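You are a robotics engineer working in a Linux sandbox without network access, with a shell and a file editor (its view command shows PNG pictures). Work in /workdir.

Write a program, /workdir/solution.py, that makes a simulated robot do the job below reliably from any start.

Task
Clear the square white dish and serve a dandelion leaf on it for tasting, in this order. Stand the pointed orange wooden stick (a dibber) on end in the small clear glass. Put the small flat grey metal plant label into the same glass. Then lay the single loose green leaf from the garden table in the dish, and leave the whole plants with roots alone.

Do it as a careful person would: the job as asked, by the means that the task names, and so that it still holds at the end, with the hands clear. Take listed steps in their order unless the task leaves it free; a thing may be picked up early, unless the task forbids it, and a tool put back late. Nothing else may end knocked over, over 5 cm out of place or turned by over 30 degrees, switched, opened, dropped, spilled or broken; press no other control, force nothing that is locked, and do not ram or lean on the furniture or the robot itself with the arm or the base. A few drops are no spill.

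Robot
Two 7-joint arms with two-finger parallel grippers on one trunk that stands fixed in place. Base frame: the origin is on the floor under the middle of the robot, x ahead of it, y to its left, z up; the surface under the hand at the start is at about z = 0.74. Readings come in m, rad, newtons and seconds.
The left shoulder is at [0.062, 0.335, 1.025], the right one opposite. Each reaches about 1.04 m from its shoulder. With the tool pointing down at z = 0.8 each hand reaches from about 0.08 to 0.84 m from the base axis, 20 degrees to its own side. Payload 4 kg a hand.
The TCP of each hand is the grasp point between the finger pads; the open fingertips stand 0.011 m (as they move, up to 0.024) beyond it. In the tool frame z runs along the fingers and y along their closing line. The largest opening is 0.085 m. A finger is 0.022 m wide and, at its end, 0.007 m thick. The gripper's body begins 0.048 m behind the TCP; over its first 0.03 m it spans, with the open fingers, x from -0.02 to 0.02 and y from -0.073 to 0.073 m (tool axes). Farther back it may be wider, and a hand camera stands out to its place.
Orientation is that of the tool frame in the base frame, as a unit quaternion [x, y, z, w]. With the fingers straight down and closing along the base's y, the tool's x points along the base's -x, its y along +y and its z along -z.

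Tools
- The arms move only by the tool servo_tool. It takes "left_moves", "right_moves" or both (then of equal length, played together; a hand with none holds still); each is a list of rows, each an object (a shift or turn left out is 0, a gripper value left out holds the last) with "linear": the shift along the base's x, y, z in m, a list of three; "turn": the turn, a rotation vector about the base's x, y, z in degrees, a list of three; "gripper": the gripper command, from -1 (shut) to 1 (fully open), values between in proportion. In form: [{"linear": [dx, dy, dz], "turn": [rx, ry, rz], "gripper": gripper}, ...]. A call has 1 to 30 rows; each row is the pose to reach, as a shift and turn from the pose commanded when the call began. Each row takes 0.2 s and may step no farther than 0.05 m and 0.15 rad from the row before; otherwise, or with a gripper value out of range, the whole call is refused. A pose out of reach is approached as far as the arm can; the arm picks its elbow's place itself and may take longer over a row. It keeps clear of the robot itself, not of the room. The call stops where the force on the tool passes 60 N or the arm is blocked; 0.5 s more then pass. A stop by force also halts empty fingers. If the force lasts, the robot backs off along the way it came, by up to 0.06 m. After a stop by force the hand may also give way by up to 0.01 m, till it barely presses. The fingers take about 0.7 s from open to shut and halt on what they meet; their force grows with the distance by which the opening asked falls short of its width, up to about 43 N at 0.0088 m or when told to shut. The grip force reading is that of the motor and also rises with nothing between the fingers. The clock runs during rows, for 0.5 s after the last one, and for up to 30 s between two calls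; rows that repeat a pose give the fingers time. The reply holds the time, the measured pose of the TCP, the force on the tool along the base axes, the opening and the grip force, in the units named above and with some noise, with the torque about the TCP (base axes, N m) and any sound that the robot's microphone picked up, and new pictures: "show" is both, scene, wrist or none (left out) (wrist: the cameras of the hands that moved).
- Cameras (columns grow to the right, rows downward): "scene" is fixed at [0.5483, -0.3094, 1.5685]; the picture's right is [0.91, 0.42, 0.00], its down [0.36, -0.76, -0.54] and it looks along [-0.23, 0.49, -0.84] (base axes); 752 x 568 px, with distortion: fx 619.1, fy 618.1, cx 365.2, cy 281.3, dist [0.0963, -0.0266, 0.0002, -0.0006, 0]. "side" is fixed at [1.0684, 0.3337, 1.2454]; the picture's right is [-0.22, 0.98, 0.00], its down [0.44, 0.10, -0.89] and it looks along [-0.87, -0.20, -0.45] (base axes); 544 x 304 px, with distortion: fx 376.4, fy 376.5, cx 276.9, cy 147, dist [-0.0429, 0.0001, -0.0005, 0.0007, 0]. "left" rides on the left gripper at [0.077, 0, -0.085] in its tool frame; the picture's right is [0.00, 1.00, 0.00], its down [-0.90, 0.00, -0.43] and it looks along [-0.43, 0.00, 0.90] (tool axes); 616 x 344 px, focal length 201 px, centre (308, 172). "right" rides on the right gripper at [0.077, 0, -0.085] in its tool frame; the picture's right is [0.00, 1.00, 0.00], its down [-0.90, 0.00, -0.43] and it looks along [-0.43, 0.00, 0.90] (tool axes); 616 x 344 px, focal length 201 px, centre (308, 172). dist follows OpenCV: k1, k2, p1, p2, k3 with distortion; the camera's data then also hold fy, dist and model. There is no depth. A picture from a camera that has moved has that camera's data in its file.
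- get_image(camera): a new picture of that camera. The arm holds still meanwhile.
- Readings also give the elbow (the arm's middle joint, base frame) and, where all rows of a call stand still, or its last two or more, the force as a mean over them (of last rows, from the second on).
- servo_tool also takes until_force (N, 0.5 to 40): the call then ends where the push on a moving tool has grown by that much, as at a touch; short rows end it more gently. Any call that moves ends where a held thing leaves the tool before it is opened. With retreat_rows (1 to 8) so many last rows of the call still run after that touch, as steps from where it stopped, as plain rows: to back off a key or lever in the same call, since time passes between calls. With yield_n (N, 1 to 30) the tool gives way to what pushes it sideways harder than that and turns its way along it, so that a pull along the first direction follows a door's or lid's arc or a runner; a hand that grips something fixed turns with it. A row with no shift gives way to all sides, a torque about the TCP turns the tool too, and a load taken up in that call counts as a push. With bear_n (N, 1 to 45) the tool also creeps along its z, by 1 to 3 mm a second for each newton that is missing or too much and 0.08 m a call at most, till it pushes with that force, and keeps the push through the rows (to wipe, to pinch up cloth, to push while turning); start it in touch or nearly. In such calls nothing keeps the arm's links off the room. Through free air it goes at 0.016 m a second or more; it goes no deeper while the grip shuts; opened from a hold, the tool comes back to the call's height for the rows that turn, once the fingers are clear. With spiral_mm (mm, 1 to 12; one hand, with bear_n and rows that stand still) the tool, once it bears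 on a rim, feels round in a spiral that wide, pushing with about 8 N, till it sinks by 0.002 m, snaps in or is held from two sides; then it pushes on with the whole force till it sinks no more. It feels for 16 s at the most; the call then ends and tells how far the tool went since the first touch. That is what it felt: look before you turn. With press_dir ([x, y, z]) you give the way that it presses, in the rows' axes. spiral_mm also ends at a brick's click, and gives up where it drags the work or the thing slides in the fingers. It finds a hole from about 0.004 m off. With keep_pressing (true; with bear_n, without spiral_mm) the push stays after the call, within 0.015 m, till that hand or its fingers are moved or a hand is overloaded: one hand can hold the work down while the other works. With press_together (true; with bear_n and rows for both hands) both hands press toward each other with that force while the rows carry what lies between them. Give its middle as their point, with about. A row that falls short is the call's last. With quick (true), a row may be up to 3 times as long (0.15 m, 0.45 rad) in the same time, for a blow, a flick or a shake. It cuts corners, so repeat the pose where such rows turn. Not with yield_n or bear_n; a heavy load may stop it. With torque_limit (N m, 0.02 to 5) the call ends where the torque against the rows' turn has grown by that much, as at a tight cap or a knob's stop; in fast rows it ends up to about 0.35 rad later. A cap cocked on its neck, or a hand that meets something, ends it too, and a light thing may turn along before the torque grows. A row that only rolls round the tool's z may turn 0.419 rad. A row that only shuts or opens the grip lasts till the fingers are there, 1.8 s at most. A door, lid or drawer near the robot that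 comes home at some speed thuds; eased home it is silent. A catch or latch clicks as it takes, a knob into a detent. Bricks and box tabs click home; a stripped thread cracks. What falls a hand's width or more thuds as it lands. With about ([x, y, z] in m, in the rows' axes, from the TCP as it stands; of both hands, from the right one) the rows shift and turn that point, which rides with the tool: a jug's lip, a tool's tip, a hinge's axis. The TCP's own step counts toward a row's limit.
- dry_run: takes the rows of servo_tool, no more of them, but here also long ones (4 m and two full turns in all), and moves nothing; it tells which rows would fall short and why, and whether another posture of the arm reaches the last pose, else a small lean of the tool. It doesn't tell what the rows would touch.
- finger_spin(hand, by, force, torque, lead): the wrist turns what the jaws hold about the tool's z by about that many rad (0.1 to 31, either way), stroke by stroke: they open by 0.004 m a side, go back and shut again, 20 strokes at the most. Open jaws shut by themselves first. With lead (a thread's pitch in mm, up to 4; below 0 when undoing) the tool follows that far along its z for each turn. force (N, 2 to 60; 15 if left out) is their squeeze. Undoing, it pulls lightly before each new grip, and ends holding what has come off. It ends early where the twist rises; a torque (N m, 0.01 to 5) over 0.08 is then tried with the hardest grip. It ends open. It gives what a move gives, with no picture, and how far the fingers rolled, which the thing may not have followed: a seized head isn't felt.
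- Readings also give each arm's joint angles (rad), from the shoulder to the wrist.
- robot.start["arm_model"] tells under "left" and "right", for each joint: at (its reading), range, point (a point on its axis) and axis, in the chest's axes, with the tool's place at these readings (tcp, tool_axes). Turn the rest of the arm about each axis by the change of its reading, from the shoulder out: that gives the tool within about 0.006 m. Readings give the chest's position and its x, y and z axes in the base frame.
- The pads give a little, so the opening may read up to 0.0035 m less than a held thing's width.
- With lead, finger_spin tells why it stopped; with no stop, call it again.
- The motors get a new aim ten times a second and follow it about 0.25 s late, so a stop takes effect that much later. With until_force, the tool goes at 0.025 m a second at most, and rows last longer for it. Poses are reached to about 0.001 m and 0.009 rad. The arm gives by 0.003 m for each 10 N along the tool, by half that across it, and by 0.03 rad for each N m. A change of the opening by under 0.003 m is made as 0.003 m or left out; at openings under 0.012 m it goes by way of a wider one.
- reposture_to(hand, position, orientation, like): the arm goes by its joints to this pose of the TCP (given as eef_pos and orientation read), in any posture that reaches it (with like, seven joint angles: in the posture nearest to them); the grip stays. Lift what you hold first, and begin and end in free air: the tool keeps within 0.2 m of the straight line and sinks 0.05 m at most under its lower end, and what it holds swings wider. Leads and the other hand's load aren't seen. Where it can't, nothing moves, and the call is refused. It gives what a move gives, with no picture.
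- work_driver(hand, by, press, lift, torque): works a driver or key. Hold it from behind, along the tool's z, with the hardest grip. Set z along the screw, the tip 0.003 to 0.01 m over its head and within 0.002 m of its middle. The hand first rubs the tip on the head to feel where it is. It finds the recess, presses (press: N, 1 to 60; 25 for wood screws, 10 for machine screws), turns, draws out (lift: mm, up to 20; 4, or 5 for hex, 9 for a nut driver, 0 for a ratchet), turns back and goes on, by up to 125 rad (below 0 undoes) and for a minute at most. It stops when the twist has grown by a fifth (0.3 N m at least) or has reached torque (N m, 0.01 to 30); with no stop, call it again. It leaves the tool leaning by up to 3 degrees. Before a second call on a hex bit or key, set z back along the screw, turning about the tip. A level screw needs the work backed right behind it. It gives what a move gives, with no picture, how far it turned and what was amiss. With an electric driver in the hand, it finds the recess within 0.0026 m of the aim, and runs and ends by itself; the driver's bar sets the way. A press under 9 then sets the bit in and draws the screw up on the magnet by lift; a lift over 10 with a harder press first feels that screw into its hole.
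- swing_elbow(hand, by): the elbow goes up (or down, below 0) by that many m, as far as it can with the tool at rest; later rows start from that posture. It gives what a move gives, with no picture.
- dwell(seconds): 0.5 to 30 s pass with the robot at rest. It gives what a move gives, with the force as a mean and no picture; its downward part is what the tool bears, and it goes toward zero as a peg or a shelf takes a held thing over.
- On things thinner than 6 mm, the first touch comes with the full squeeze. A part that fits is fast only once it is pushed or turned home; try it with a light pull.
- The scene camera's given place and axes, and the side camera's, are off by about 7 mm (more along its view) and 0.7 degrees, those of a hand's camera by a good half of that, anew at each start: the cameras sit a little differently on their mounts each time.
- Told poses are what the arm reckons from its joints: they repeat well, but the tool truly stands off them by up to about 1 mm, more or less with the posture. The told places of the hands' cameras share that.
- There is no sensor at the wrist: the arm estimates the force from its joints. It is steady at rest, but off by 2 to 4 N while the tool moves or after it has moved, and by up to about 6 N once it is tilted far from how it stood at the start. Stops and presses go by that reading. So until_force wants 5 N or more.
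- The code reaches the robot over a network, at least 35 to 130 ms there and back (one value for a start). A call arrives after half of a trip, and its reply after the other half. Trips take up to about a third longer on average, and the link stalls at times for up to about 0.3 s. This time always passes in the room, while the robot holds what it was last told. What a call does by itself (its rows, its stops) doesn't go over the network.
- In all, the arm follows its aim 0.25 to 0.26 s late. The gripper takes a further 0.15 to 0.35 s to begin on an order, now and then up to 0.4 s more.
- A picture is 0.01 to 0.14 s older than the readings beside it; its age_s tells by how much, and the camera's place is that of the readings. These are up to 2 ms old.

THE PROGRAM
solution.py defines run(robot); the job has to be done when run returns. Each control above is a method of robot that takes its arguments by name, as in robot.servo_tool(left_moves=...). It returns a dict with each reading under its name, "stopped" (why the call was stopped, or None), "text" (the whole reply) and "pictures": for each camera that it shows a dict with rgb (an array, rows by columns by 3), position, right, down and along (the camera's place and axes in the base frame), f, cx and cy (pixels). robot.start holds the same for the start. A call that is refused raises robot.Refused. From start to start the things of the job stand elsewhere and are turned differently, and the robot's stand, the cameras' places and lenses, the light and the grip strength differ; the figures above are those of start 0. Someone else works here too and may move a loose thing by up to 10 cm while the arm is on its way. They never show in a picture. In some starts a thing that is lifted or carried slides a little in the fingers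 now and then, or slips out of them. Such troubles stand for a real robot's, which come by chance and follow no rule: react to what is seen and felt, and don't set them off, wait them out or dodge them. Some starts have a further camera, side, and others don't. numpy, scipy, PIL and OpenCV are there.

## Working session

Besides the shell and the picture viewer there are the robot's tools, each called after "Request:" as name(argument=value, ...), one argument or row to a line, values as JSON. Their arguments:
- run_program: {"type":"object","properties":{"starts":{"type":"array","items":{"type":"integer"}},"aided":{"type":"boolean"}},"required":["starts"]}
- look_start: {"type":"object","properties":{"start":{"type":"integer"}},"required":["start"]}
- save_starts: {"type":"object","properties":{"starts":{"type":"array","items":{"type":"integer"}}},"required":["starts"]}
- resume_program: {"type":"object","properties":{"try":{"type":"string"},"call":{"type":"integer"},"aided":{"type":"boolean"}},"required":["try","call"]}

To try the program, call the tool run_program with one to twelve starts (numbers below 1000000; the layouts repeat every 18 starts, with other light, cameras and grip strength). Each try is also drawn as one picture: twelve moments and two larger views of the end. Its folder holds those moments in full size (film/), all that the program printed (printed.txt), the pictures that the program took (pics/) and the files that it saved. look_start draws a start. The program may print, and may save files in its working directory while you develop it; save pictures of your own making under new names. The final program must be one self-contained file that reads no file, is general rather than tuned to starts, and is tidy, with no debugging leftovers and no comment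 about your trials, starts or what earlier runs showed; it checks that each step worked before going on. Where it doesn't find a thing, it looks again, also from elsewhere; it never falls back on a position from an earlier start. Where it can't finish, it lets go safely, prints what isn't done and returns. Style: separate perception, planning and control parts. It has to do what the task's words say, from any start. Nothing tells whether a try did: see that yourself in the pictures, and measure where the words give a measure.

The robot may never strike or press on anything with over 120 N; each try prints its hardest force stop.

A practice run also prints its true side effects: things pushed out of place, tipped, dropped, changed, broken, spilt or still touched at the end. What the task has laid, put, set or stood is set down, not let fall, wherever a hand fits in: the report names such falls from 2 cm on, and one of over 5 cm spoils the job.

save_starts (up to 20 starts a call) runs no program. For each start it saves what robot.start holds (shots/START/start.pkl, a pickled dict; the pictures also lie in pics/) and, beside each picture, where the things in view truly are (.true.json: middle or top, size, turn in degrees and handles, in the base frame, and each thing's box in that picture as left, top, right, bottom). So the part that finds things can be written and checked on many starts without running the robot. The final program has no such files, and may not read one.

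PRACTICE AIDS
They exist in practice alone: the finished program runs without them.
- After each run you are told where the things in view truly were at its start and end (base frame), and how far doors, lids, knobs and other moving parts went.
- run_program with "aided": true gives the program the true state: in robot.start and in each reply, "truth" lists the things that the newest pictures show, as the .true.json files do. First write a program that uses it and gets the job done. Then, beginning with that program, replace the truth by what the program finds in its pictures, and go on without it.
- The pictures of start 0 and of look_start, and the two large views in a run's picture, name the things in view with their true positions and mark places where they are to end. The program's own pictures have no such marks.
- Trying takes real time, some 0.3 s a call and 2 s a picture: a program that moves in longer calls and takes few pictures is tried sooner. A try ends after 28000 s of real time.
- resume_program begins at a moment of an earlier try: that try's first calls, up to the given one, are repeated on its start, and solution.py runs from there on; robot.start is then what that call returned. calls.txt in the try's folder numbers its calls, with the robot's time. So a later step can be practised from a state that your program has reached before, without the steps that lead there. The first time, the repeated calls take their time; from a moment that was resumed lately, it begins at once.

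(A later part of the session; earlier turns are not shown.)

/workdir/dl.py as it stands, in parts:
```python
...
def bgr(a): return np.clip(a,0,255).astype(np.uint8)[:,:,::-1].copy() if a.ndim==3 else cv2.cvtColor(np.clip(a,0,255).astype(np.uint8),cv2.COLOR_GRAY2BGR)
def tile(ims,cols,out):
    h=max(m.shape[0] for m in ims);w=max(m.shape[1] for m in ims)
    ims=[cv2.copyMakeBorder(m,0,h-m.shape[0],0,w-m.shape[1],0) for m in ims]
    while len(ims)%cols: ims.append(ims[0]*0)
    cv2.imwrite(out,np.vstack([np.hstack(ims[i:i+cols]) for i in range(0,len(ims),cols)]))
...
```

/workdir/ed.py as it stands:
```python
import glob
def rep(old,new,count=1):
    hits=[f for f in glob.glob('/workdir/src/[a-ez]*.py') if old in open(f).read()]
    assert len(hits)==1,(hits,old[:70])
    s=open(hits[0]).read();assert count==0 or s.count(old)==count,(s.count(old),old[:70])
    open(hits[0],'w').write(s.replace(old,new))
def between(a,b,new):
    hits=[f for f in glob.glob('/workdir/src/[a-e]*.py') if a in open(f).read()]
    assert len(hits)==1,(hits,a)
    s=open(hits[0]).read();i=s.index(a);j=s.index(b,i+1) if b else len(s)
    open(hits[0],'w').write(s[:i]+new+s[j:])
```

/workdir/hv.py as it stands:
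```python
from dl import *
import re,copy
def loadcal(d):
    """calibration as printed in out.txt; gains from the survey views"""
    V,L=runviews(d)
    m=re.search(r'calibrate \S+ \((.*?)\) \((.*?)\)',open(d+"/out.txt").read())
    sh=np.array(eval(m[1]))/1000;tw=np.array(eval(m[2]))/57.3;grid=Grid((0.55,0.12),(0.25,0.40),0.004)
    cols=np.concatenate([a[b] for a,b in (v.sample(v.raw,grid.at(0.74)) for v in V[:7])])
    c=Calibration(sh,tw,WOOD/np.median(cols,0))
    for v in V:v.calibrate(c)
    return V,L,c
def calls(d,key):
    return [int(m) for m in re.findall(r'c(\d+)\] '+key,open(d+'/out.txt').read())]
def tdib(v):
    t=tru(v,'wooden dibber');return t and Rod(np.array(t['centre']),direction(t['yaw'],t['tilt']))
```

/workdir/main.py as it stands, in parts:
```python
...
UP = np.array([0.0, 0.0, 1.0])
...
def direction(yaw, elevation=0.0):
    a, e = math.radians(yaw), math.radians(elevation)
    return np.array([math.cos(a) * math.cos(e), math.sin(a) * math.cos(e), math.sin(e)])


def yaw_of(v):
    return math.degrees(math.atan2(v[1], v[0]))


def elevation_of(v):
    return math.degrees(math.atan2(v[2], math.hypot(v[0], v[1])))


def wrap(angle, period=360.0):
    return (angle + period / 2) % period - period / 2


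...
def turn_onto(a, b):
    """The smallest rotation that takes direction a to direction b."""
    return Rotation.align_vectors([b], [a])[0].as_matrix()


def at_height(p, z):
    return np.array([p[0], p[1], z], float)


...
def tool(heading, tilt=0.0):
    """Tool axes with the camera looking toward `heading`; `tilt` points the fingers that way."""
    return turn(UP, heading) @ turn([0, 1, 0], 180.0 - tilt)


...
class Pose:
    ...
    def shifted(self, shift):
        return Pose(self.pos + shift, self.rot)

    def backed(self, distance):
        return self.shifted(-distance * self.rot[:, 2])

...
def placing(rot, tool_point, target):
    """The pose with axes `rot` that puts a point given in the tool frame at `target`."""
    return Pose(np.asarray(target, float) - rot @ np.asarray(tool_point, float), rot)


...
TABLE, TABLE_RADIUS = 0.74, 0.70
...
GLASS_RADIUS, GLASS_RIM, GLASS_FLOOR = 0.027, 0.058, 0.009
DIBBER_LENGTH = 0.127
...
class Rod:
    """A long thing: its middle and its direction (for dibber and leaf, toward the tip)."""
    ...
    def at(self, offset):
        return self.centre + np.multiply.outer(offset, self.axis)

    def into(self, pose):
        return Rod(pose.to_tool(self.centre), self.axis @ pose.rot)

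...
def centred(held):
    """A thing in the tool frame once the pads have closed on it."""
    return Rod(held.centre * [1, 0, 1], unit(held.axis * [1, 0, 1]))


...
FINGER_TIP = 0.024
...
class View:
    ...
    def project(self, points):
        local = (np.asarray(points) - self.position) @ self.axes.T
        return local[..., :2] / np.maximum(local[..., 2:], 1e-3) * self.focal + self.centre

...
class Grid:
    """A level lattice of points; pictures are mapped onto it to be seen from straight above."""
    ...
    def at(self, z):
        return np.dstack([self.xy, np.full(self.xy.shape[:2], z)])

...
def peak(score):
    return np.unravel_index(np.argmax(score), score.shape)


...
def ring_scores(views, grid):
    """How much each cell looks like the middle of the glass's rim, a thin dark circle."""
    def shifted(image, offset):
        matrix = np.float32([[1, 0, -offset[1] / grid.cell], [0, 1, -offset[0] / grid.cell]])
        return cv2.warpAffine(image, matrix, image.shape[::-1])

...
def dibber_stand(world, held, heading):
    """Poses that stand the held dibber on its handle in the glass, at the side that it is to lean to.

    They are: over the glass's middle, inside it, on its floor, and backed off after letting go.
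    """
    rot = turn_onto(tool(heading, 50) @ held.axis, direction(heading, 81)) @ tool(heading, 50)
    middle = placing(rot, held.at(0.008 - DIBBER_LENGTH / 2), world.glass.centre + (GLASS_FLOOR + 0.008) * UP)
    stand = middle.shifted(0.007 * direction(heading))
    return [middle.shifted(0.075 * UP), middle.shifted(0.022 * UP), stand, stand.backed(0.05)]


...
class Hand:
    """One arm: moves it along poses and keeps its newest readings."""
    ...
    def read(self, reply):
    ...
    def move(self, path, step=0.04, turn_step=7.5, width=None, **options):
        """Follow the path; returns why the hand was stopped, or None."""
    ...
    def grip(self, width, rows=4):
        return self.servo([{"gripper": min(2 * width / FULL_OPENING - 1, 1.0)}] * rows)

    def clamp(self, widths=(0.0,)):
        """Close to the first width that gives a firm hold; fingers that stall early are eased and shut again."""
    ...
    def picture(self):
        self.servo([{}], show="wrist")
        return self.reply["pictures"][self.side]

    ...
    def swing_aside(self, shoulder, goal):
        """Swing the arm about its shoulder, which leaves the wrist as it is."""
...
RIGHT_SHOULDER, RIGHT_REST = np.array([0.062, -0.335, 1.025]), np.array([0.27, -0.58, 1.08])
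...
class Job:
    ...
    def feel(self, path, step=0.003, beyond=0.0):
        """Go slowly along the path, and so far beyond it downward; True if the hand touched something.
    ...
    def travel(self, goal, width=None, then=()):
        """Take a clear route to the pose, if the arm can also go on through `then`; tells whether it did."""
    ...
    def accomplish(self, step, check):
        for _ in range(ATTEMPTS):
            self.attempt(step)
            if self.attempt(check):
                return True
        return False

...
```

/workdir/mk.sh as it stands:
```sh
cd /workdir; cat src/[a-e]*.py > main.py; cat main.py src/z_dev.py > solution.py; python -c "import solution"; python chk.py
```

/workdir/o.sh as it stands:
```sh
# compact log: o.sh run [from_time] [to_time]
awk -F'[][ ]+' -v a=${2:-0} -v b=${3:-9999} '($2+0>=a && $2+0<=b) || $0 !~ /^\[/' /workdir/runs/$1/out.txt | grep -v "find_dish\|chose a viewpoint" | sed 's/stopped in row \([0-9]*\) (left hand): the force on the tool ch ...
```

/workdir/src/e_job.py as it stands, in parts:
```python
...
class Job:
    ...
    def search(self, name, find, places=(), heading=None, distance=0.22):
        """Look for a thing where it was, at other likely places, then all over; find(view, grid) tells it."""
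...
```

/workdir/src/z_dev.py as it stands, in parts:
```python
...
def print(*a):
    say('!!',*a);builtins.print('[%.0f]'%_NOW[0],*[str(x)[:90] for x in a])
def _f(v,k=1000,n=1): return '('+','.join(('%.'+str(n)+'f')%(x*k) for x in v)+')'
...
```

View /workdir/runs/053_start216/film.png

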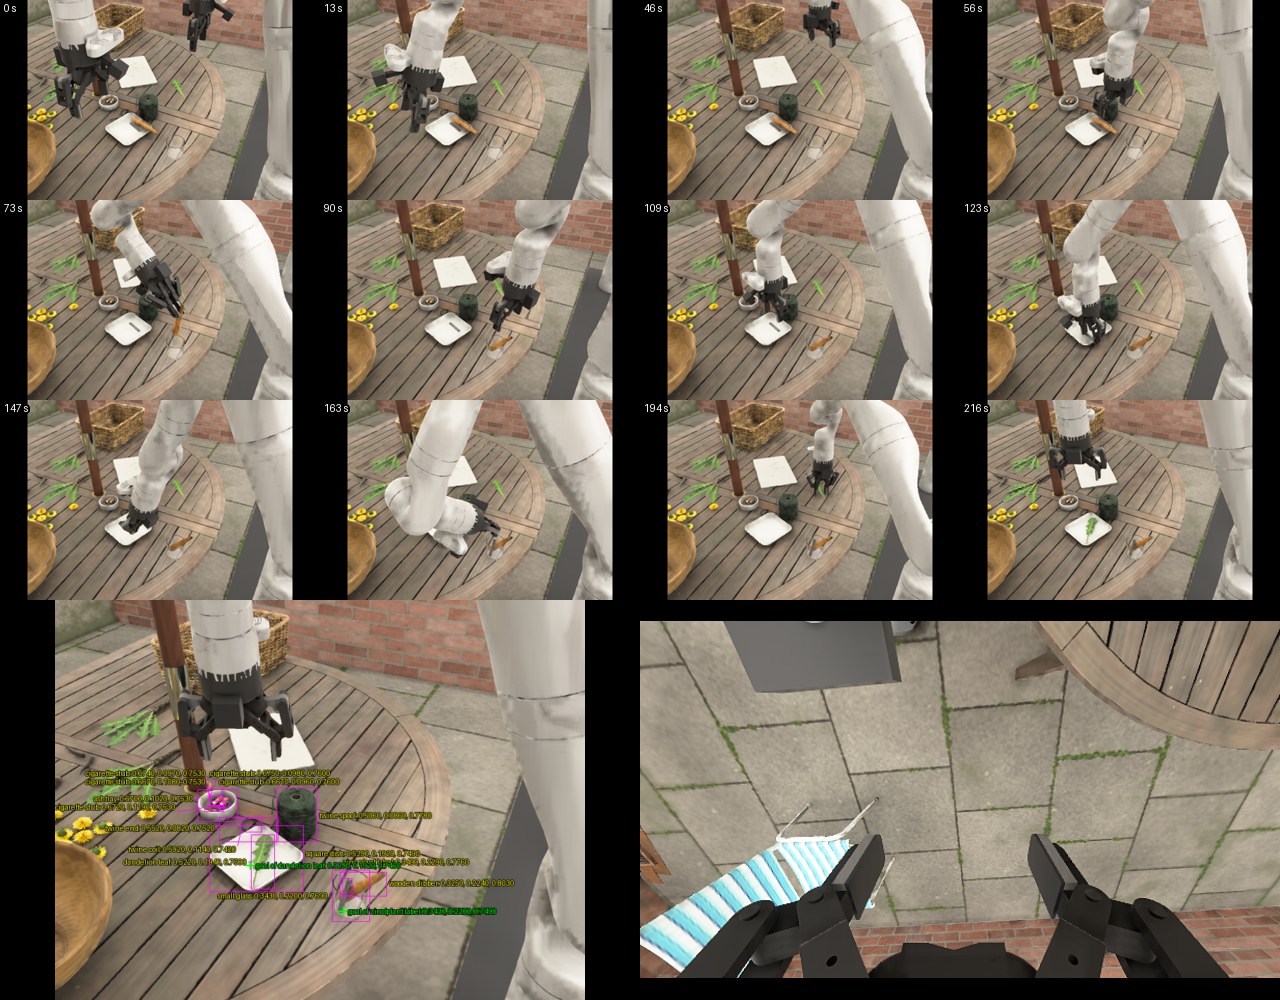

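```bash
cd /workdir; python - <<'EOF'
import glob,re
for d in sorted(glob.glob('runs/053_*')+glob.glob('runs/036_*')+glob.glob('runs/028_*')):
    L=open(d+'/out.txt').read().split('\n')
    k=[i for i,l in enumerate(L) if 'find_standing_dibber' in l and 'None' not in l][0]
    j=[i for i,l in enumerate(L[:k]) if 'chose the glass' in l][-1]
    z=float(re.search(r',([\d.]+)\) h',L[j])[1])
    S=[re.search(r',([\d.]+)\) w ([\d.]+) gf [\d.]+ F \[(.*?)\] ?(.*)',l) for l in L[j:k] if 'servo' in l]
    print(d[5:],'z',z,' '.join('%+.1f/%s%s'%(float(m[1])-z,m[3].split(', ')[2],'T' if m[4] else '') for m in S[1:]),'w',S[0][2],re.search(r'el [\d.]+',L[k])[0])
EOF
diff <(sed -n '/def stand_dibber/,/def dibber_is_in/p' src_bak3/e_job.py) <(sed -n '/def stand_dibber/,/def dibber_is_in/p' src/e_job.py)
```

```text
028_start108 z 855.8 +4.1/2.4T +4.1/1.7 w 0.0132 el 78.5
028_start110 z 855.5 -0.7/1.0T -0.7/0.3 w 0.0135 el 72.0
028_start112 z 855.8 +0.7/1.3T +0.7/0.0 w 0.0137 el 75.1
028_start115 z 855.5 +0.8/1.1T +0.8/0.4 w 0.0135 el 75.7
028_start117 z 855.4 +0.7/1.7T +0.7/0.9 w 0.0136 el 75.5
028_start118 z 855.6 -1.1/2.0T -1.1/1.6 w 0.0137 el 74.7
028_start119 z 855.7 +0.6/0.4T +0.6/0.0 w 0.0137 el 74.6
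028_start120 z 855.4 -0.9/2.2T -0.9/1.6 w 0.0136 el 75.1
028_start121 z 856.2 -1.0/0.4T -1.0/-0.1 w 0.0137 el 72.7
028_start124 z 855.4 +2.0/3.1T +2.0/2.5 w 0.0135 el 72.0
036_start200 z 855.4 +3.2/2.5 +3.2/2.1T +3.2/2.1 w 0.0132 el 78.3
036_start201 z 855.5 +4.0/0.4 +3.9/0.9T +3.9/0.5 w 0.0133 el 73.9
036_start202 z 850.3 +2.7/0.2 +1.0/0.5T +1.1/-0.2 w 0.0136 el 75.3
036_start203 z 855.1 +2.7/0.0 +0.1/0.4T +0.1/0.2 w 0.0136 el 76.2
036_start204 z 855.9 +4.3/4.1 +4.2/-0.4T +4.2/-0.3 w 0.0131 el 73.0
036_start205 z 852.4 +2.7/-0.4 -0.5/-0.7T -0.5/-1.4 w 0.0136 el 73.8
036_start206 z 850.1 +5.3/4.4T +5.3/3.8 w 0.0137 el 73.8
036_start207 z 849.3 +2.9/-0.4 -0.3/-0.1T -0.2/-0.5 w 0.0139 el 72.2
036_start208 z 856.2 +2.4/2.3 -1.2/2.8T -1.3/2.1 w 0.0136 el 71.4
036_start209 z 856.1 +2.5/-2.2 -0.4/-0.1T -0.4/-0.6 w 0.0136 el 72.6
036_start210 z 855.6 +2.6/-0.2 +0.7/-0.5T +0.7/-1.1 w 0.0136 el 76.2
036_start211 z 856.3 +2.8/0.0 -0.1/0.3T -0.1/-0.3 w 0.0134 el 72.1
053_start212 z 850.3 +2.9/-1.1 +1.7/0.0T +1.7/-0.7 w 0.0136 el 56.5
053_start213 z 833.4 +2.6/0.9 -0.6/1.8T -0.4/1.0 w 0.0149 el 77.3
053_start214 z 849.6 +2.6/1.5 +0.4/1.4T +0.5/0.9 w 0.014 el 71.3
053_start215 z 850.0 +2.7/1.0 +1.5/2.3T +1.5/1.8 w 0.0136 el 75.2
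053_start216 z 850.2 +2.7/2.9 +0.6/4.0T +0.6/3.6 w 0.0136 el 53.8
053_start217 z 856.2 +5.0/0.8T +5.0/0.9T +5.0/0.2 w 0.0127 el 76.2
053_start218 z 856.1 +2.8/1.4 -0.5/2.6T -0.4/2.1 w 0.0134 el 75.9
053_start219 z 856.5 +3.3/2.6 +0.4/2.4T +0.5/1.8 w 0.0136 el 73.4
053_start220 z 850.5 +2.5/2.3 +1.4/2.7T +1.4/2.3 w 0.0136 el 72.3
7c7
<         if not self.feel([stand.shifted(0.01 * UP), stand.shifted(-0.007 * UP)], 0.001):
---
>         if not self.feel([stand.shifted(0.01 * UP), stand.shifted(0.002 * UP)], 0.001, beyond=0.009):
```

```bash
cd /workdir; cat > xs1.py <<'EOF'

def run(robot):
    import random
    job=Job(robot);hand=job.hand;out=open('trials.txt','w');rnd=random.Random(int(1e4*robot.start['left_eef_pos'][0]))
    Hand(robot, "right").swing_aside(RIGHT_SHOULDER, RIGHT_REST)
    job.accomplish(job.survey, lambda: job.world.glass)
    job.accomplish(job.stand_dibber, job.dibber_is_in)
    w=job.world;heading=job.lean
    def truth():
        hand.picture();T={t['name']:t for t in hand.reply['truth'] if 'top' not in t}
        t=T['wooden dibber'];g=T['small glass']
        a=direction(t['yaw'],t['tilt']);a=a if a[2]>0 else -a
        if a@direction(heading)<0 and abs(a[2])<0.995:a=a*[-1,-1,1]
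        return Rod(np.array(t['centre']),a),at_height(g['centre'],TABLE)
    def show(r,g):
        f=r.at(0.008-DIBBER_LENGTH/2)-g
        return 'foot %+5.1f %+5.1f z %4.1f el %4.1f'%(1e3*f@direction(heading),1e3*f@direction(heading+90),1e3*f[2],elevation_of(r.axis))
    job.travel(placing(tool(heading,50),[0,0,0.07],w.standing.at(0.03)),0.03)
    for trial in range(N):
        r,g=truth()
        yaw=yaw_of(r.axis);yaw=heading+np.clip(wrap(yaw-heading),-25,25)
        rot=turn_onto(direction(yaw,elevation_of(r.axis)),r.axis)@tool(yaw,50+81-elevation_of(r.axis)-rnd.uniform(0,12) if elevation_of(r.axis)>65 else 55)
        pose=placing(rot,[0,0,FINGER_TIP-0.008],r.at(0.028))
        hand.move([pose.backed(0.04)],step=0.02,width=0.03);hand.move([pose],step=0.012);hand.clamp()
        held=centred(r.into(hand.pose))
        off,el=VAR[trial%len(VAR)]
        rot=turn_onto(tool(heading,50)@held.axis,direction(heading,81))@tool(heading,50)
        ball=held.at(0.008-DIBBER_LENGTH/2);floor=g+(GLASS_FLOOR+0.008)*UP
        inside=placing(rot,ball,floor+0.012*UP)
        hand.move([hand.pose.shifted(0.004*r.axis),inside],step=0.005,turn_step=4)
        rot=turn_onto(tool(heading,50)@held.axis,direction(heading,el))@tool(heading,50)
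        stand=placing(rot,ball,floor+0.001*(off+rnd.uniform(-2,2))*direction(heading)+0.001*rnd.uniform(-2,2)*direction(heading+90))
        hand.move([stand.shifted(0.006*UP)],step=0.005,turn_step=4)
        job.feel([stand.shifted(0.002*UP)],0.001,beyond=0.009)
        a=show(*truth())
        hand.grip(0.03);hand.move([hand.pose.backed(0.05)],step=0.015)
        r,g2=truth()
        builtins.print(off,el,'|',a,'->',show(r,g2),'glass',_f(g2-g,n=0),file=out,flush=True)
N=40;VAR=[(7,81),(7,77),(10,81),(10,84),(4,81)]
EOF
cat main.py xs1.py src/z_dev.py > solution.py; python -c "import solution"
```

```text
(no output)
```

Request:
run_program(
  starts=[216,212],
  aided=true,
)

```text
start 216: the program crashed; ended at 266 s after 172 calls; force stops 0; side effects: dibber is still touched; picture: runs/054_start216/film.png
truly, at the start (base frame, m): wooden dibber middle [0.48, 0.163, 0.76], turned 161.0 degrees; small glass top [0.343, 0.22, 0.749], turned -33.0 degrees; zinc plant label middle [0.514, 0.171, 0.747], turned -22.0 degrees; dandelion leaf middle [0.47, -0.121, 0.741], its own corners [[0.418, -0.068, 0.741], [0.481, -0.165, 0.743], [0.514, -0.154, 0.743], [0.423, -0.064, 0.741]], 100% lying open; dish top [0.527, 0.191, 0.746], turned 71.0 degrees; twine spool middle [0.506, 0.086, 0.778], turned 90.0 degrees; twine end middle [0.552, 0.082, 0.752]; small glass middle [0.343, 0.22, 0.769], turned -33.0 degrees; short twine middle [0.591, 0.027, 0.741]; wooden salad bowl middle [0.715, 0.51, 0.795], turned 90.0 degrees; square dish middle [0.527, 0.191, 0.749], turned 71.0 degrees; twine coil middle [0.592, 0.114, 0.742]; cigarette stub middle [0.661, 0.096, 0.76], turned 98.0 degrees; cigarette stub middle [0.668, 0.086, 0.753],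 turned 170.0 degrees; cigarette stub middle [0.675, 0.098, 0.76], turned 78.0 degrees; cigarette stub middle [0.667, 0.108, 0.753], turned 174.0 degrees
truly, at the end (base frame, m): wooden dibber middle [0.331, 0.223, 0.816], turned 165.0 degrees; small glass top [0.343, 0.22, 0.749], turned -32.0 degrees; zinc plant label middle [0.514, 0.171, 0.747], turned -22.0 degrees; dandelion leaf middle [0.47, -0.121, 0.741], its own corners [[0.418, -0.068, 0.741], [0.481, -0.165, 0.743], [0.514, -0.154, 0.743], [0.423, -0.064, 0.741]], 100% lying open; dish top [0.527, 0.191, 0.746], turned 71.0 degrees; small glass middle [0.343, 0.22, 0.769], turned -32.0 degrees; square dish middle [0.527, 0.191, 0.749], turned 71.0 degrees; twine spool middle [0.506, 0.086, 0.778], turned 90.0 degrees; twine end middle [0.552, 0.082, 0.752]; twine coil middle [0.592, 0.114, 0.742]; short twine middle [0.591, 0.027, 0.741]; cigarette stub middle [0.661, 0.096, 0.76], turned 98.0 degrees; cigarette stub middle [0.667, 0.108, 0.753], turned 174.0 degrees; cigarette stub middle [0.672, 0.119, 0.753], turned -178.0 degrees; ashtray middle [0.67, 0.102, 0.753], turned 90.0 degrees; cigarette stub middle [0.668, 0.086, 0.753], turned 170.0 degrees
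Traceback (most recent call last):
  File "solution.py", line 1799, in run
    try: _run(_Spy(robot))
         ~~~~^^^^^^^^^^^^^
  File "solution.py", line 1710, in run
    job.feel([stand.shifted(0.002*UP)],0.001,beyond=0.009)
    ~~~~~~~~^^^^^^^^^^^^^^^^^^^^^^^^^^^^^^^^^^^^^^^^^^^^^^
  File "solution.py", line 1251, in feel
    raise Setback("a move was cut short: " + stopped)
<run_path>.Setback: a move was cut short: the arm fell short

start 212: the program ran to its end; ended at 762 s after 497 calls; force stops 0; side effects: none; picture: runs/054_start212/film.png
truly, at the start (base frame, m): wooden dibber middle [0.48, 0.162, 0.76], turned 161.0 degrees; small glass top [0.661, 0.196, 0.749], turned -76.0 degrees; zinc plant label middle [0.515, 0.171, 0.747], turned -22.0 degrees; dandelion leaf middle [0.47, -0.121, 0.741], its own corners [[0.418, -0.068, 0.741], [0.481, -0.165, 0.743], [0.514, -0.154, 0.743], [0.423, -0.064, 0.741]], 100% lying open; dish top [0.528, 0.191, 0.746], turned 71.0 degrees; twine spool middle [0.506, 0.086, 0.778], turned 90.0 degrees; square dish middle [0.527, 0.191, 0.749], turned 71.0 degrees; short twine middle [0.591, 0.027, 0.741]; twine end middle [0.552, 0.082, 0.752]; small glass middle [0.661, 0.196, 0.769], turned -76.0 degrees; twine coil middle [0.592, 0.114, 0.742]; chopping board middle [0.714, -0.161, 0.744], turned -48.0 degrees; cigarette stub middle [0.661, 0.096, 0.76], turned 98.0 degrees; cigarette stub middle [0.668, 0.086, 0.753], turned 170.0 degrees; cigarette stub middle [0.675, 0.098, 0.76], turned 78.0 degrees; cigarette stub middle [0.672, 0.119, 0.753], turned -178.0 degrees
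truly, at the end (base frame, m): wooden dibber middle [0.675, 0.215, 0.803], turned 61.0 degrees; small glass top [0.664, 0.2, 0.749], turned -80.0 degrees; zinc plant label middle [0.515, 0.171, 0.747], turned -22.0 degrees; dandelion leaf middle [0.47, -0.121, 0.741], its own corners [[0.418, -0.068, 0.741], [0.481, -0.165, 0.743], [0.514, -0.154, 0.743], [0.423, -0.064, 0.741]], 100% lying open; dish top [0.528, 0.191, 0.746], turned 71.0 degrees; small glass middle [0.664, 0.2, 0.769], turned -80.0 degrees; cigarette stub middle [0.672, 0.119, 0.753], turned -178.0 degrees; cigarette stub middle [0.661, 0.096, 0.76], turned 98.0 degrees; cigarette stub middle [0.675, 0.098, 0.76], turned 78.0 degrees; cigarette stub middle [0.667, 0.108, 0.753], turned 174.0 degrees; cigarette stub middle [0.674, 0.097, 0.753], turned -174.0 degrees; ashtray middle [0.67, 0.102, 0.753], turned 90.0 degrees; cigarette stub middle [0.668, 0.086, 0.753], turned 170.0 degrees; twine coil middle [0.592, 0.114, 0.742]; square dish middle [0.528, 0.191, 0.749], turned 71.0 degrees; dandelion flower middle [0.78, 0.175, 0.748], turned 125.0 degrees
```

```bash
cd /workdir; cat runs/054_start216/trials.txt; echo; sort -s -k1,1n -k2,2n runs/054_start212/trials.txt; grep find_standing runs/054_*/out.txt | cut -c1-200;  grep "inhand" runs/054_*/out.txt | cut -c1-200
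```

```text
7 81 | foot  +6.1  -1.7 z 18.2 el 81.0 -> foot  +3.7  -0.0 z 17.9 el 73.0 glass (0,0,0)
7 77 | foot  +8.6  -1.6 z 18.9 el 77.0 -> foot  +9.6  -1.2 z 17.7 el 78.0 glass (0,0,0)
10 81 | foot  +7.3  +2.2 z 18.2 el 81.0 -> foot  +8.8  +1.3 z 17.7 el 78.0 glass (0,0,0)
10 84 | foot  +8.0  +2.5 z 17.8 el 84.0 -> foot  +9.5  +2.3 z 17.7 el 78.0 glass (0,0,0)
4 81 | foot  +3.5  +0.1 z 18.2 el 81.0 -> foot  +1.6  +0.7 z 18.8 el 70.0 glass (0,0,0)
7 81 | foot  +9.1  +0.3 z 18.2 el 81.0 -> foot  +9.3  -0.2 z 17.7 el 78.0 glass (0,0,0)
7 77 | foot  +6.5  -0.9 z 17.9 el 77.0 -> foot  +6.5  -1.1 z 17.9 el 77.0 glass (0,0,0)
10 81 | foot  +9.5  +1.7 z 18.3 el 80.0 -> foot  +9.8  +1.6 z 17.7 el 78.0 glass (0,0,0)
10 84 | foot +10.0  -2.0 z 17.7 el 85.0 -> foot  +8.9  -2.6 z 17.7 el 78.0 glass (0,0,0)
4 81 | foot  +3.0  -1.7 z 18.0 el 82.0 -> foot -13.3  +0.2 z 18.1 el 54.0 glass (0,0,0)

4 81 | foot  +2.4  +0.7 z 18.3 el 80.0 -> foot -13.3  -1.5 z 17.5 el 55.0 glass (0,0,0)
4 81 | foot  +2.9  -0.2 z 18.3 el 80.0 -> foot -13.3  -1.0 z 18.1 el 54.0 glass (0,0,0)
4 81 | foot  +2.6  -1.6 z 18.2 el 81.0 -> foot -14.1  -3.2 z 18.1 el 54.0 glass (0,1,0)
4 81 | foot  +4.3  -0.1 z 18.3 el 80.0 -> foot  +4.4  +0.1 z 17.6 el 74.0 glass (0,0,0)
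4 81 | foot  +3.9  -0.5 z 18.2 el 81.0 -> foot  +3.1  -1.5 z 17.9 el 73.0 glass (0,0,0)
4 81 | foot  +2.9  +0.8 z 18.3 el 80.0 -> foot -13.9  +1.6 z 18.1 el 54.0 glass (0,0,0)
4 81 | foot  +3.4  +1.6 z 18.2 el 81.0 -> foot -13.9  +1.0 z 18.1 el 54.0 glass (0,0,0)
4 81 | foot  +2.1  -0.7 z 18.2 el 81.0 -> foot -14.1  -2.6 z 18.1 el 54.0 glass (0,0,0)
7 77 | foot  +8.8  -3.4 z 18.9 el 77.0 -> foot  +9.2  -1.1 z 17.7 el 78.0 glass (0,0,0)
7 77 | foot  +7.3  -1.5 z 18.9 el 77.0 -> foot  +8.8  -1.3 z 17.5 el 79.0 glass (0,0,0)
7 77 | foot  +5.8  +0.7 z 18.1 el 76.0 -> foot  +5.4  +0.1 z 18.4 el 75.0 glass (0,0,0)
7 77 | foot  +6.9  -1.7 z 17.9 el 77.0 -> foot  +6.4  -2.4 z 18.1 el 76.0 glass (0,0,0)
7 77 | foot  +6.4  -0.2 z 17.9 el 77.0 -> foot  +6.3  +0.1 z 18.1 el 76.0 glass (0,0,0)
7 77 | foot  +9.0  +1.9 z 18.9 el 77.0 -> foot +10.4  +2.1 z 17.5 el 79.0 glass (0,0,0)
7 77 | foot  +8.6  -0.5 z 18.9 el 77.0 -> foot +10.5  -0.5 z 17.5 el 79.0 glass (1,0,0)
7 77 | foot  +4.4  +1.3 z 18.1 el 76.0 -> foot  +5.2  +2.3 z 17.6 el 74.0 glass (0,0,0)
7 81 | foot  +4.8  -1.8 z 18.3 el 80.0 -> foot  +5.5  -1.9 z 18.4 el 75.0 glass (0,0,0)
7 81 | foot  +5.0  +0.6 z 18.5 el 79.0 -> foot  +3.8  +1.7 z 17.9 el 73.0 glass (0,0,0)
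7 81 | foot  +7.8  +1.3 z 18.2 el 81.0 -> foot  +7.0  +1.9 z 18.1 el 76.0 glass (0,0,0)
7 81 | foot  +8.8  -0.1 z 18.2 el 81.0 -> foot  +9.1  +0.1 z 17.7 el 78.0 glass (0,0,0)
7 81 | foot  +7.7  +1.6 z 18.3 el 80.0 -> foot  +8.1  +1.9 z 17.7 el 78.0 glass (0,0,0)
7 81 | foot  +7.4  +3.4 z 18.2 el 81.0 -> foot  +6.3  +2.9 z 17.9 el 77.0 glass (0,0,0)
7 81 | foot  +5.6  -0.8 z 18.3 el 80.0 -> foot  +5.9  -1.0 z 18.4 el 75.0 glass (0,0,0)
7 81 | foot  +7.9  -1.1 z 18.2 el 81.0 -> foot  +6.9  -1.5 z 17.9 el 77.0 glass (0,0,0)
10 81 | foot  +7.1  -1.9 z 18.2 el 81.0 -> foot  +7.9  -2.5 z 17.7 el 78.0 glass (1,1,0)
10 81 | foot +10.6  -1.0 z 18.3 el 80.0 -> foot +11.5  -0.5 z 18.3 el 80.0 glass (0,1,0)
10 81 | foot +10.1  -0.5 z 18.3 el 80.0 -> foot +10.5  -0.9 z 17.5 el 79.0 glass (0,0,0)
10 81 | foot  +9.2  +1.2 z 18.2 el 81.0 -> foot  +9.9  +0.6 z 17.7 el 78.0 glass (0,0,0)
10 81 | foot  +8.6  +2.3 z 18.3 el 80.0 -> foot  +9.4  +1.5 z 17.7 el 78.0 glass (1,1,0)
10 81 | foot  +9.1  +1.7 z 18.3 el 80.0 -> foot  +7.6  +2.5 z 17.7 el 78.0 glass (0,0,0)
10 81 | foot +10.1  -1.2 z 18.3 el 80.0 -> foot +10.5  -1.3 z 17.5 el 79.0 glass (0,0,0)
10 81 | foot  +8.4  -2.0 z 18.3 el 80.0 -> foot  +9.7  -3.0 z 17.7 el 78.0 glass (0,0,0)
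10 84 | foot  +7.7  -1.6 z 17.8 el 84.0 -> foot  +9.3  -2.0 z 17.5 el 79.0 glass (0,0,0)
10 84 | foot +10.4  -1.9 z 17.9 el 83.0 -> foot +11.0  -1.8 z 17.5 el 79.0 glass (0,0,0)
10 84 | foot +12.1  +1.1 z 17.8 el 84.0 -> foot +11.8  +0.8 z 18.3 el 80.0 glass (0,0,0)
10 84 | foot +10.3  -0.4 z 17.8 el 84.0 -> foot +12.1  +1.1 z 17.8 el 84.0 glass (0,0,0)
10 84 | foot +10.8  -0.4 z 17.8 el 84.0 -> foot +10.6  -0.1 z 18.0 el 82.0 glass (0,0,0)
10 84 | foot +10.5  -1.1 z 17.7 el 85.0 -> foot +10.1  -1.5 z 18.5 el 79.0 glass (0,0,0)
10 84 | foot +10.9  -2.8 z 17.9 el 83.0 -> foot +10.2  -1.9 z 18.3 el 80.0 glass (0,0,0)
10 84 | foot +10.8  -0.3 z 17.8 el 84.0 -> foot +10.9  +0.3 z 17.5 el 79.0 glass (0,0,0)
runs/054_start212/out.txt:[101.6 c54] find_standing_dibber 0.8s (668.8,213.8,809.6) yaw 55.6 el 71.4 c0.66 | T (670,214,811) 55.0 71 
runs/054_start216/out.txt:[ 94.5 c53] find_standing_dibber 0.6s (324.8,226.2,810.7) yaw 165.2 el 75.2 c0.63 | T (324,225,812) 165.0 75 
runs/054_start212/out.txt:[ 76.4 c39] inhand hover dibber true end (1.2,1.6,-0.1) mid (0.5,0.5,0.9) ang 2
runs/054_start212/out.txt:[ 87.5 c43] inhand rel dibber true end (1.8,2.1,-2.2) mid (0.6,0.6,-0.2) ang 2
runs/054_start216/out.txt:[ 68.5 c38] inhand hover dibber true end (0.0,1.4,-1.3) mid (-0.5,0.8,-0.4) ang 1
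runs/054_start216/out.txt:[ 79.2 c42] inhand rel dibber true end (-0.4,1.2,-1.8) mid (-1.1,0.7,-0.8) ang 1
```

```bash
cd /workdir; cat > e1.py <<'EOF'
from ed import *
rep("stand = middle.shifted(0.007 * direction(heading))","stand = middle.shifted(0.009 * direction(heading))")
rep('''    They are: over the glass's middle, inside it, on its floor, and backed off after letting go.
''','''    They are: over the glass's middle, inside it, on its floor, and backed off after letting go.
    Nearer to the middle its handle would slide across the floor.
''')
EOF
python e1.py; sh mk.sh; sh o.sh 053_start213 50 260 | grep -v "dry \|dibber_grasps\|label_pinches" | cut -c1-150
```

```text
unused: [] []
long: []
[ 50.0 c23] glass_candidates [('(410.0,9.0)', 0.76)] 
[ 52.8 c26] find_lying_dibber (480.8,111.0,759.7) yaw 161.4 el 6.0 c0.83 
[ 59.9 c29] chose the dibber (442.1,124.1,777.6) h161 z(0.42,-0.14,-0.90) room 42.5
[ 60.6 c30] find_lying_dibber (480.8,111.2,759.7) yaw 161.4 el 6.0 c0.83 
[ 66.8 c33]    servo (441.4,124.3,777.3) w 0.0259 gf 0.1 F [0.0, 0.0, 0.9] 
[ 68.7 c34]    servo (441.4,124.3,777.4) w 0.0135 gf 20.9 F [-0.1, 0.1, 1.2] 
[ 70.3 c35] dibber_stands 22
[ 73.0 c37]    servo (439.3,115.8,930.9) w 0.0 gf 17.6 F [0.6, 1.0, 0.0] stopped in row 5 (left hand): the held thing left the tool; the comman
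[ 73.0 c37] !! a move was cut short: stopped in row 5 (left hand): the held thing left the tool; the commanded pose is now the measured one
[ 74.7 c38]    servo (439.5,115.7,930.9) w 0.0081 gf 0.2 F [0.7, 1.2, 0.4] 
[ 80.0 c42] glass_candidates [('(410.0,10.5)', 0.79)] 
[ 88.5 c48] find_standing_dibber None c0.04 
[ 94.0 c51] find_lying_dibber (419.1,140.4,756.2) yaw 154.1 el -12.1 c0.74 
[ 98.0 c54] find_lying_dibber (418.9,140.6,756.2) yaw 153.9 el -12.1 c0.82 
[104.1 c57] chose the dibber (397.2,146.4,771.6) h154 z(0.48,0.07,-0.88) room 58.0
[104.8 c58] find_lying_dibber (418.9,140.8,756.2) yaw 154.0 el -12.1 c0.86 
[110.6 c61]    servo (397.1,147.1,771.8) w 0.0257 gf 0.1 F [-0.6, 0.3, 1.2] 
[112.3 c62]    servo (397.0,147.5,773.2) w 0.0149 gf 20.8 F [0.1, 0.7, 3.2] 
[113.3 c63]    servo (397.3,146.3,802.5) w 0.0 gf 16.7 F [-0.7, 0.7, -1.1] stopped in row 3 (left hand): the held thing left the tool; the comman
[113.3 c63] !! a move was cut short: stopped in row 3 (left hand): the held thing left the tool; the commanded pose is now the measured one
[115.1 c64]    servo (397.2,146.4,802.6) w 0.0081 gf 0.0 F [-0.4, 0.7, -0.9] 
[120.3 c68] glass_candidates [('(410.0,10.5)', 0.79)] 
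[128.7 c74] find_standing_dibber None c0.05 
[134.4 c77] find_lying_dibber (422.8,142.6,756.5) yaw 153.5 el -12.7 c0.82 
[140.9 c80] chose the dibber (401.1,148.6,771.6) h154 z(0.49,0.06,-0.87) room 58.7
[141.7 c81] find_lying_dibber (422.7,142.9,756.4) yaw 153.6 el -12.4 c0.86 
[148.2 c84]    servo (400.6,148.7,772.0) w 0.0257 gf 0.1 F [-0.4, 0.2, 0.6] 
[150.2 c85]    servo (401.0,149.1,773.1) w 0.0149 gf 21.2 F [0.4, 1.5, 3.4] 
[151.1 c86]    servo (400.8,148.4,802.7) w 0.0 gf 16.6 F [0.7, 0.1, 0.6] stopped in row 3 (left hand): the held thing left the tool; the comman
[151.1 c86] !! a move was cut short: stopped in row 3 (left hand): the held thing left the tool; the commanded pose is now the measured one
[152.8 c87]    servo (400.8,148.6,802.9) w 0.0081 gf 0.0 F [0.5, 0.0, 0.2] 
[157.7 c91] glass_candidates [('(410.0,10.5)', 0.81)] 
[166.0 c97] find_standing_dibber None c0.04 
[171.6 c100] find_lying_dibber (426.7,143.9,756.8) yaw 152.9 el -13.0 c0.82 
[176.6 c103] chose the dibber (406.8,154.1,767.7) h153 z(0.38,-0.19,-0.91) room 72.6
[177.3 c104] find_lying_dibber (427.1,144.1,756.8) yaw 152.8 el -13.0 c0.87 
[183.8 c107]    servo (407.4,154.7,767.6) w 0.0259 gf 0.0 F [-1.5, -0.3, 2.0] 
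[185.6 c108]    servo (407.4,154.6,767.6) w 0.0149 gf 20.8 F [-0.5, 0.3, 1.8] 
[187.2 c109] dibber_stands 17
[195.7 c114] chose the glass (410.9,7.2,833.4) h285 z(0.24,-0.90,-0.35) room 16.6
[196.4 c115] glass_candidates [('(409.0,11.5)', 0.48)] 
[199.5 c116]    servo (408.4,13.3,856.0) w 0.0149 gf 21.2 F [-1.6, 0.7, 1.3] 
[204.4 c117]    servo (411.2,7.3,836.0) w 0.0149 gf 21.3 F [-1.3, 0.5, 0.9] 
[206.8 c118]    servo (411.8,6.7,832.8) w 0.0149 gf 20.5 F [-2.6, -0.2, 1.8] TOUCH
[208.7 c119]    servo (410.9,7.6,833.0) w 0.0297 gf 0.1 F [-2.3, 0.7, 1.0] 
[224.2 c126] glass_candidates [('(410.0,10.5)', 0.64)] 
[232.7 c132] find_standing_dibber (415.1,-9.0,811.1) yaw -73.0 el 77.3 c0.62 
[241.1 c136] find_lying_label (514.3,119.4,746.7) yaw 157.4 el 0.0 c0.86 
[246.4 c139] chose the label (514.3,119.4,764.4) h247 z(-0.00,-0.00,-1.00) room 22.0
[247.1 c140] find_lying_label (514.5,119.7,746.7) yaw 157.4 el 0.0 c0.94 
[247.1 c141] label_perches 24
[251.3 c149]    servo (514.7,119.8,770.6) w 0.0651 gf 0.0 F [0.1, 0.4, 1.4] 
[254.4 c150]    servo (515.6,119.5,763.0) w 0.0656 gf 0.4 F [-1.2, 0.9, 3.5] TOUCH
```

```bash
cd /workdir; sh o.sh 053_start215 140 260 | grep -v "dry \|dibber_grasps\|label_pinches" | cut -c1-150; echo;  sh o.sh 053_start218 100 230 | grep -v "dry \|dibber_grasps\|label_pinches" | cut -c1-150
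```

```text
[140.5 c85]    servo (513.7,170.6,763.9) w 0.0653 gf 0.1 F [-1.3, 0.6, 0.8] TOUCH
[143.9 c87]    servo (516.9,169.5,765.2) w 0.0571 gf 20.3 F [-0.4, 1.6, 12.8] 
[148.5 c90]    servo (474.7,183.4,777.3) w 0.0653 gf 0.0 F [0.6, 0.5, 0.7] 
[154.8 c94] find_lying_label (472.9,184.7,754.1) yaw 161.5 el 14.6 c0.67 
[154.8 c94] label_grasps 30
[154.8 c95] label_grasps 30
[158.7 c97] chose the label (452.9,191.4,779.2) h162 z(0.36,-0.12,-0.93) room 47.3
[159.6 c98] find_lying_label (472.7,184.7,754.2) yaw 161.2 el 15.1 c0.71 
[159.6 c98] label_grasps 32
[164.1 c101]    servo (453.1,192.2,779.8) w 0.02 gf 0.0 F [0.2, 2.9, -0.3] 
[165.9 c102]    servo (453.5,191.2,780.0) w 0.0099 gf 21.0 F [0.5, 2.0, -0.6] 
[167.5 c103] label_drops 225
[173.2 c105] chose the glass (533.5,387.7,825.3) h113 z(-0.25,0.59,-0.77) room 5.7
[174.0 c106] glass_candidates [('(526.0,406.0)', 0.45)] 
[177.9 c107]    servo (533.2,387.2,825.6) w 0.0099 gf 21.4 F [-0.2, -1.6, 0.9] 
[179.8 c108]    servo (533.2,387.2,825.7) w 0.0151 gf 0.0 F [-0.2, -1.6, 1.0] 
[185.8 c112] glass_candidates [('(504.5,260.5)', 0.52)] 
[191.5 c115] glass_candidates [('(479.0,-127.0)', 0.33)] 
[194.8 c118] glass_candidates [('(464.0,128.5)', 0.49)] 
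[198.2 c121] glass_candidates [('(570.5,129.0)', 0.44)] 
[201.7 c124] glass_candidates [('(224.0,486.5)', 0.41)] 
[205.0 c127] glass_candidates [('(527.0,403.0)', 0.51)] 
[214.0 c133] find_standing_dibber (524.8,423.4,810.7) yaw 92.2 el 75.5 c0.57 
[214.0 c133] label_in_glass 0.54 
[220.2 c136] find_leaf (473.6,-122.5,742.0) yaw -50.1 el 0.0 
[220.2 c136] leaf_grasps 20
[223.8 c138] chose the leaf (445.4,-88.8,764.0) h130 z(-0.00,0.00,-1.00) room 86.4
[224.7 c139] find_leaf (473.4,-122.4,742.0) yaw -51.1 el 0.0 
[224.7 c139] leaf_grasps 20
[228.5 c142]    servo (445.6,-87.7,769.3) w 0.0296 gf 0.0 F [-0.1, 0.9, 0.3] 
[231.3 c143]    servo (445.7,-88.1,763.6) w 0.0296 gf 0.5 F [-0.1, 1.2, 0.7] TOUCH
[234.6 c145]    servo (446.0,-88.7,764.7) w 0.0012 gf 34.9 F [0.2, 0.8, 3.8] 
[237.4 c147] leaf_in_fingers 1.0 
[237.4 c147] leaf_lays 12
[241.0 c149] chose the dish (502.8,239.1,779.0) h117 z(0.17,-0.34,-0.93) room 73.6
[241.8 c150] leaf_in_fingers 1.0 
[245.6 c152]    servo (502.9,239.3,779.0) w 0.0012 gf 34.4 F [-0.2, 1.4, 0.0] 
[247.6 c153]    servo (503.0,239.4,779.0) w 0.0203 gf 0.2 F [0.0, 1.7, -1.0] 
[252.2 c157] leaf_in_dish 1.0 
[254.2 c158] !! The job is done.

[103.0 c47] glass_candidates [('(461.0,417.0)', 0.64)] 
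[111.8 c53] find_standing_dibber (446.2,431.5,810.8) yaw 134.7 el 75.9 c0.68 
[116.6 c56] find_lying_label (514.5,121.7,746.7) yaw 157.7 el 0.0 c0.76 
[122.1 c59] chose the label (514.5,121.7,764.4) h248 z(-0.00,-0.00,-1.00) room 21.7
[122.9 c60] find_lying_label (514.8,122.0,746.7) yaw 157.4 el 0.0 c0.89 
[122.9 c61] label_perches 24
[127.5 c69]    servo (514.7,121.5,769.1) w 0.0646 gf 0.1 F [-3.6, 0.6, 2.7] 
[130.4 c70]    servo (516.1,122.2,763.2) w 0.0646 gf 0.0 F [-1.4, 0.7, 2.2] TOUCH
[133.3 c72]    servo (518.2,121.1,764.4) w 0.0576 gf 20.8 F [-1.2, -1.3, 13.4] 
[135.8 c74]    servo (490.9,129.8,777.7) w 0.0541 gf 0.1 F [-1.2, -1.5, 1.8] stopped in row 5 (left hand): the held thing left the tool; the comman
[135.8 c74] !! a move was cut short: stopped in row 5 (left hand): the held thing left the tool; the commanded pose is now the measured one
[137.2 c75]    servo (490.6,130.0,777.7) w 0.0621 gf 0.1 F [-2.0, -1.6, 1.7] 
[144.6 c79] glass_candidates [('(461.0,417.0)', 0.64)] 
[153.4 c85] find_standing_dibber (446.3,431.5,810.8) yaw 134.4 el 75.9 c0.7 
[153.4 c85] label_in_glass 0.01 
[158.5 c88] find_lying_label (509.1,123.2,746.7) yaw 157.9 el 0.0 c0.84 
[158.5 c88] label_drags 313
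[166.4 c90] chose the label (507.4,119.1,772.7) h68 z(-0.10,-0.24,-0.97) room 23.3
[169.4 c92]    servo (507.2,118.7,777.3) w 0.0 gf 32.7 F [-0.8, 0.6, 0.8] 
[171.5 c93]    servo (507.0,119.0,772.7) w 0.0 gf 33.8 F [-1.4, -0.5, 0.3] TOUCH
[181.1 c99] find_lying_label (522.2,130.3,746.7) yaw 157.9 el 0.0 c0.83 
[186.8 c102] chose the label (522.2,130.3,764.4) h248 z(-0.00,-0.00,-1.00) room 25.4
[187.6 c103] find_lying_label (522.7,130.8,746.7) yaw 157.4 el 0.0 c0.87 
[187.6 c104] label_perches 24
[192.4 c112]    servo (522.7,130.4,768.8) w 0.0653 gf 0.0 F [-0.6, 0.4, 1.1] 
[195.3 c113]    servo (523.7,130.8,763.4) w 0.0653 gf 0.0 F [-1.1, 0.0, 3.4] TOUCH
[198.3 c115]    servo (525.7,129.9,764.5) w 0.0573 gf 19.9 F [-2.0, 0.7, 14.3] 
[203.2 c118]    servo (480.7,147.6,776.7) w 0.0646 gf 0.1 F [0.3, -0.1, 0.7] 
[209.4 c122] find_lying_label (480.5,146.6,753.6) yaw 159.3 el 13.8 c0.7 
[209.4 c122] label_grasps 20
[209.4 c123] label_grasps 20
[214.0 c125] chose the label (457.3,155.4,778.3) h159 z(0.47,-0.18,-0.87) room 59.3
[214.8 c126] find_lying_label (481.4,146.7,753.6) yaw 159.9 el 13.8 c0.71 
[214.8 c126] label_grasps 18
[219.5 c129]    servo (459.0,155.2,779.1) w 0.0198 gf 0.0 F [-1.5, 0.5, 0.1] 
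[221.3 c130]    servo (458.1,155.1,778.9) w 0.0099 gf 27.3 F [-0.5, -0.6, -0.3] 
[222.9 c131] label_drops 196
[227.5 c133] chose the glass (469.1,409.0,825.9) h135 z(-0.31,0.31,-0.90) room 4.6
[228.3 c134] glass_candidates [('(460.0,417.0)', 0.64)] 
```

```bash
cd /workdir; cat > t21.py <<'EOF'
from hv import *
V,L,c=loadcal('runs/053_start215');ims=[]
for v in V:
    if v.call in(106,112,118,127):
        g=Grid((0.527,0.403),0.2,0.0015);s=ring_scores([v],g);near=np.linalg.norm(g.xy-[0.527,0.403],axis=-1)<0.008
        print(v.call,s[near].max(),s.max(),g.xy[peak(s)])
        a=bgr(v.rgb)
        for p in ((0.527,0.403),(0.5045,0.2605),(0.464,0.1285)):
            for y in range(0,360,30):cv2.circle(a,tuple(v.project(at_height(p,0.798)+0.027*direction(y)).round().astype(int)),1,(0,0,255),-1)
        ims.append(cv2.resize(a,None,fx=1.25,fy=1.25))
tile(ims,2,'m.png')
V,L,c=loadcal('runs/053_start213')
for call,rod in ((34,Rod(np.array([480.8,111.2,759.7])/1e3,direction(161.4,6))),(62,Rod(np.array([418.9,140.8,756.2])/1e3,direction(154,-12.1))),(85,Rod(np.array([422.7,142.9,756.4])/1e3,direction(153.6,-12.4))),(108,Rod(np.array([427.1,144.1,756.8])/1e3,direction(152.8,-13)))):
    r=L[call][2];p=Pose(np.array(r['left_eef_pos']),Rotation.from_quat(r['left_orientation']).as_matrix());h=rod.into(p)
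    print(call,[(int(o*1e3),(h.at(o)*1e3).round(1).tolist()) for o in (-0.0085,0,0.01,0.02,0.03)])
EOF
python t21.py
```

```text
106 0.41575262 0.41575262 [0.5255 0.4045]
112 0.45222142 0.5236433 [0.5045 0.2605]
118 0.0 0.0 [0.3275 0.2035]
127 0.5056795 0.5056795 [0.527 0.403]
34 [(-8, [36.8, -0.1, 38.6]), (0, [29.6, -0.1, 34.1]), (10, [21.1, -0.1, 28.8]), (20, [12.6, -0.1, 23.5]), (30, [4.1, -0.1, 18.2])]
62 [(-8, [22.0, 2.5, 26.7]), (0, [13.7, 2.5, 24.9]), (10, [3.9, 2.4, 22.8]), (20, [-5.9, 2.4, 20.8]), (30, [-15.7, 2.4, 18.7])]
85 [(-8, [21.7, 1.9, 26.3]), (0, [13.4, 1.9, 24.6]), (10, [3.6, 1.9, 22.6]), (20, [-6.2, 1.9, 20.6]), (30, [-16.0, 1.9, 18.5])]
108 [(-8, [24.1, 0.5, 20.8]), (0, [15.8, 0.5, 19.1]), (10, [6.0, 0.5, 17.1]), (20, [-3.8, 0.4, 15.1]), (30, [-13.6, 0.4, 13.1])]
```

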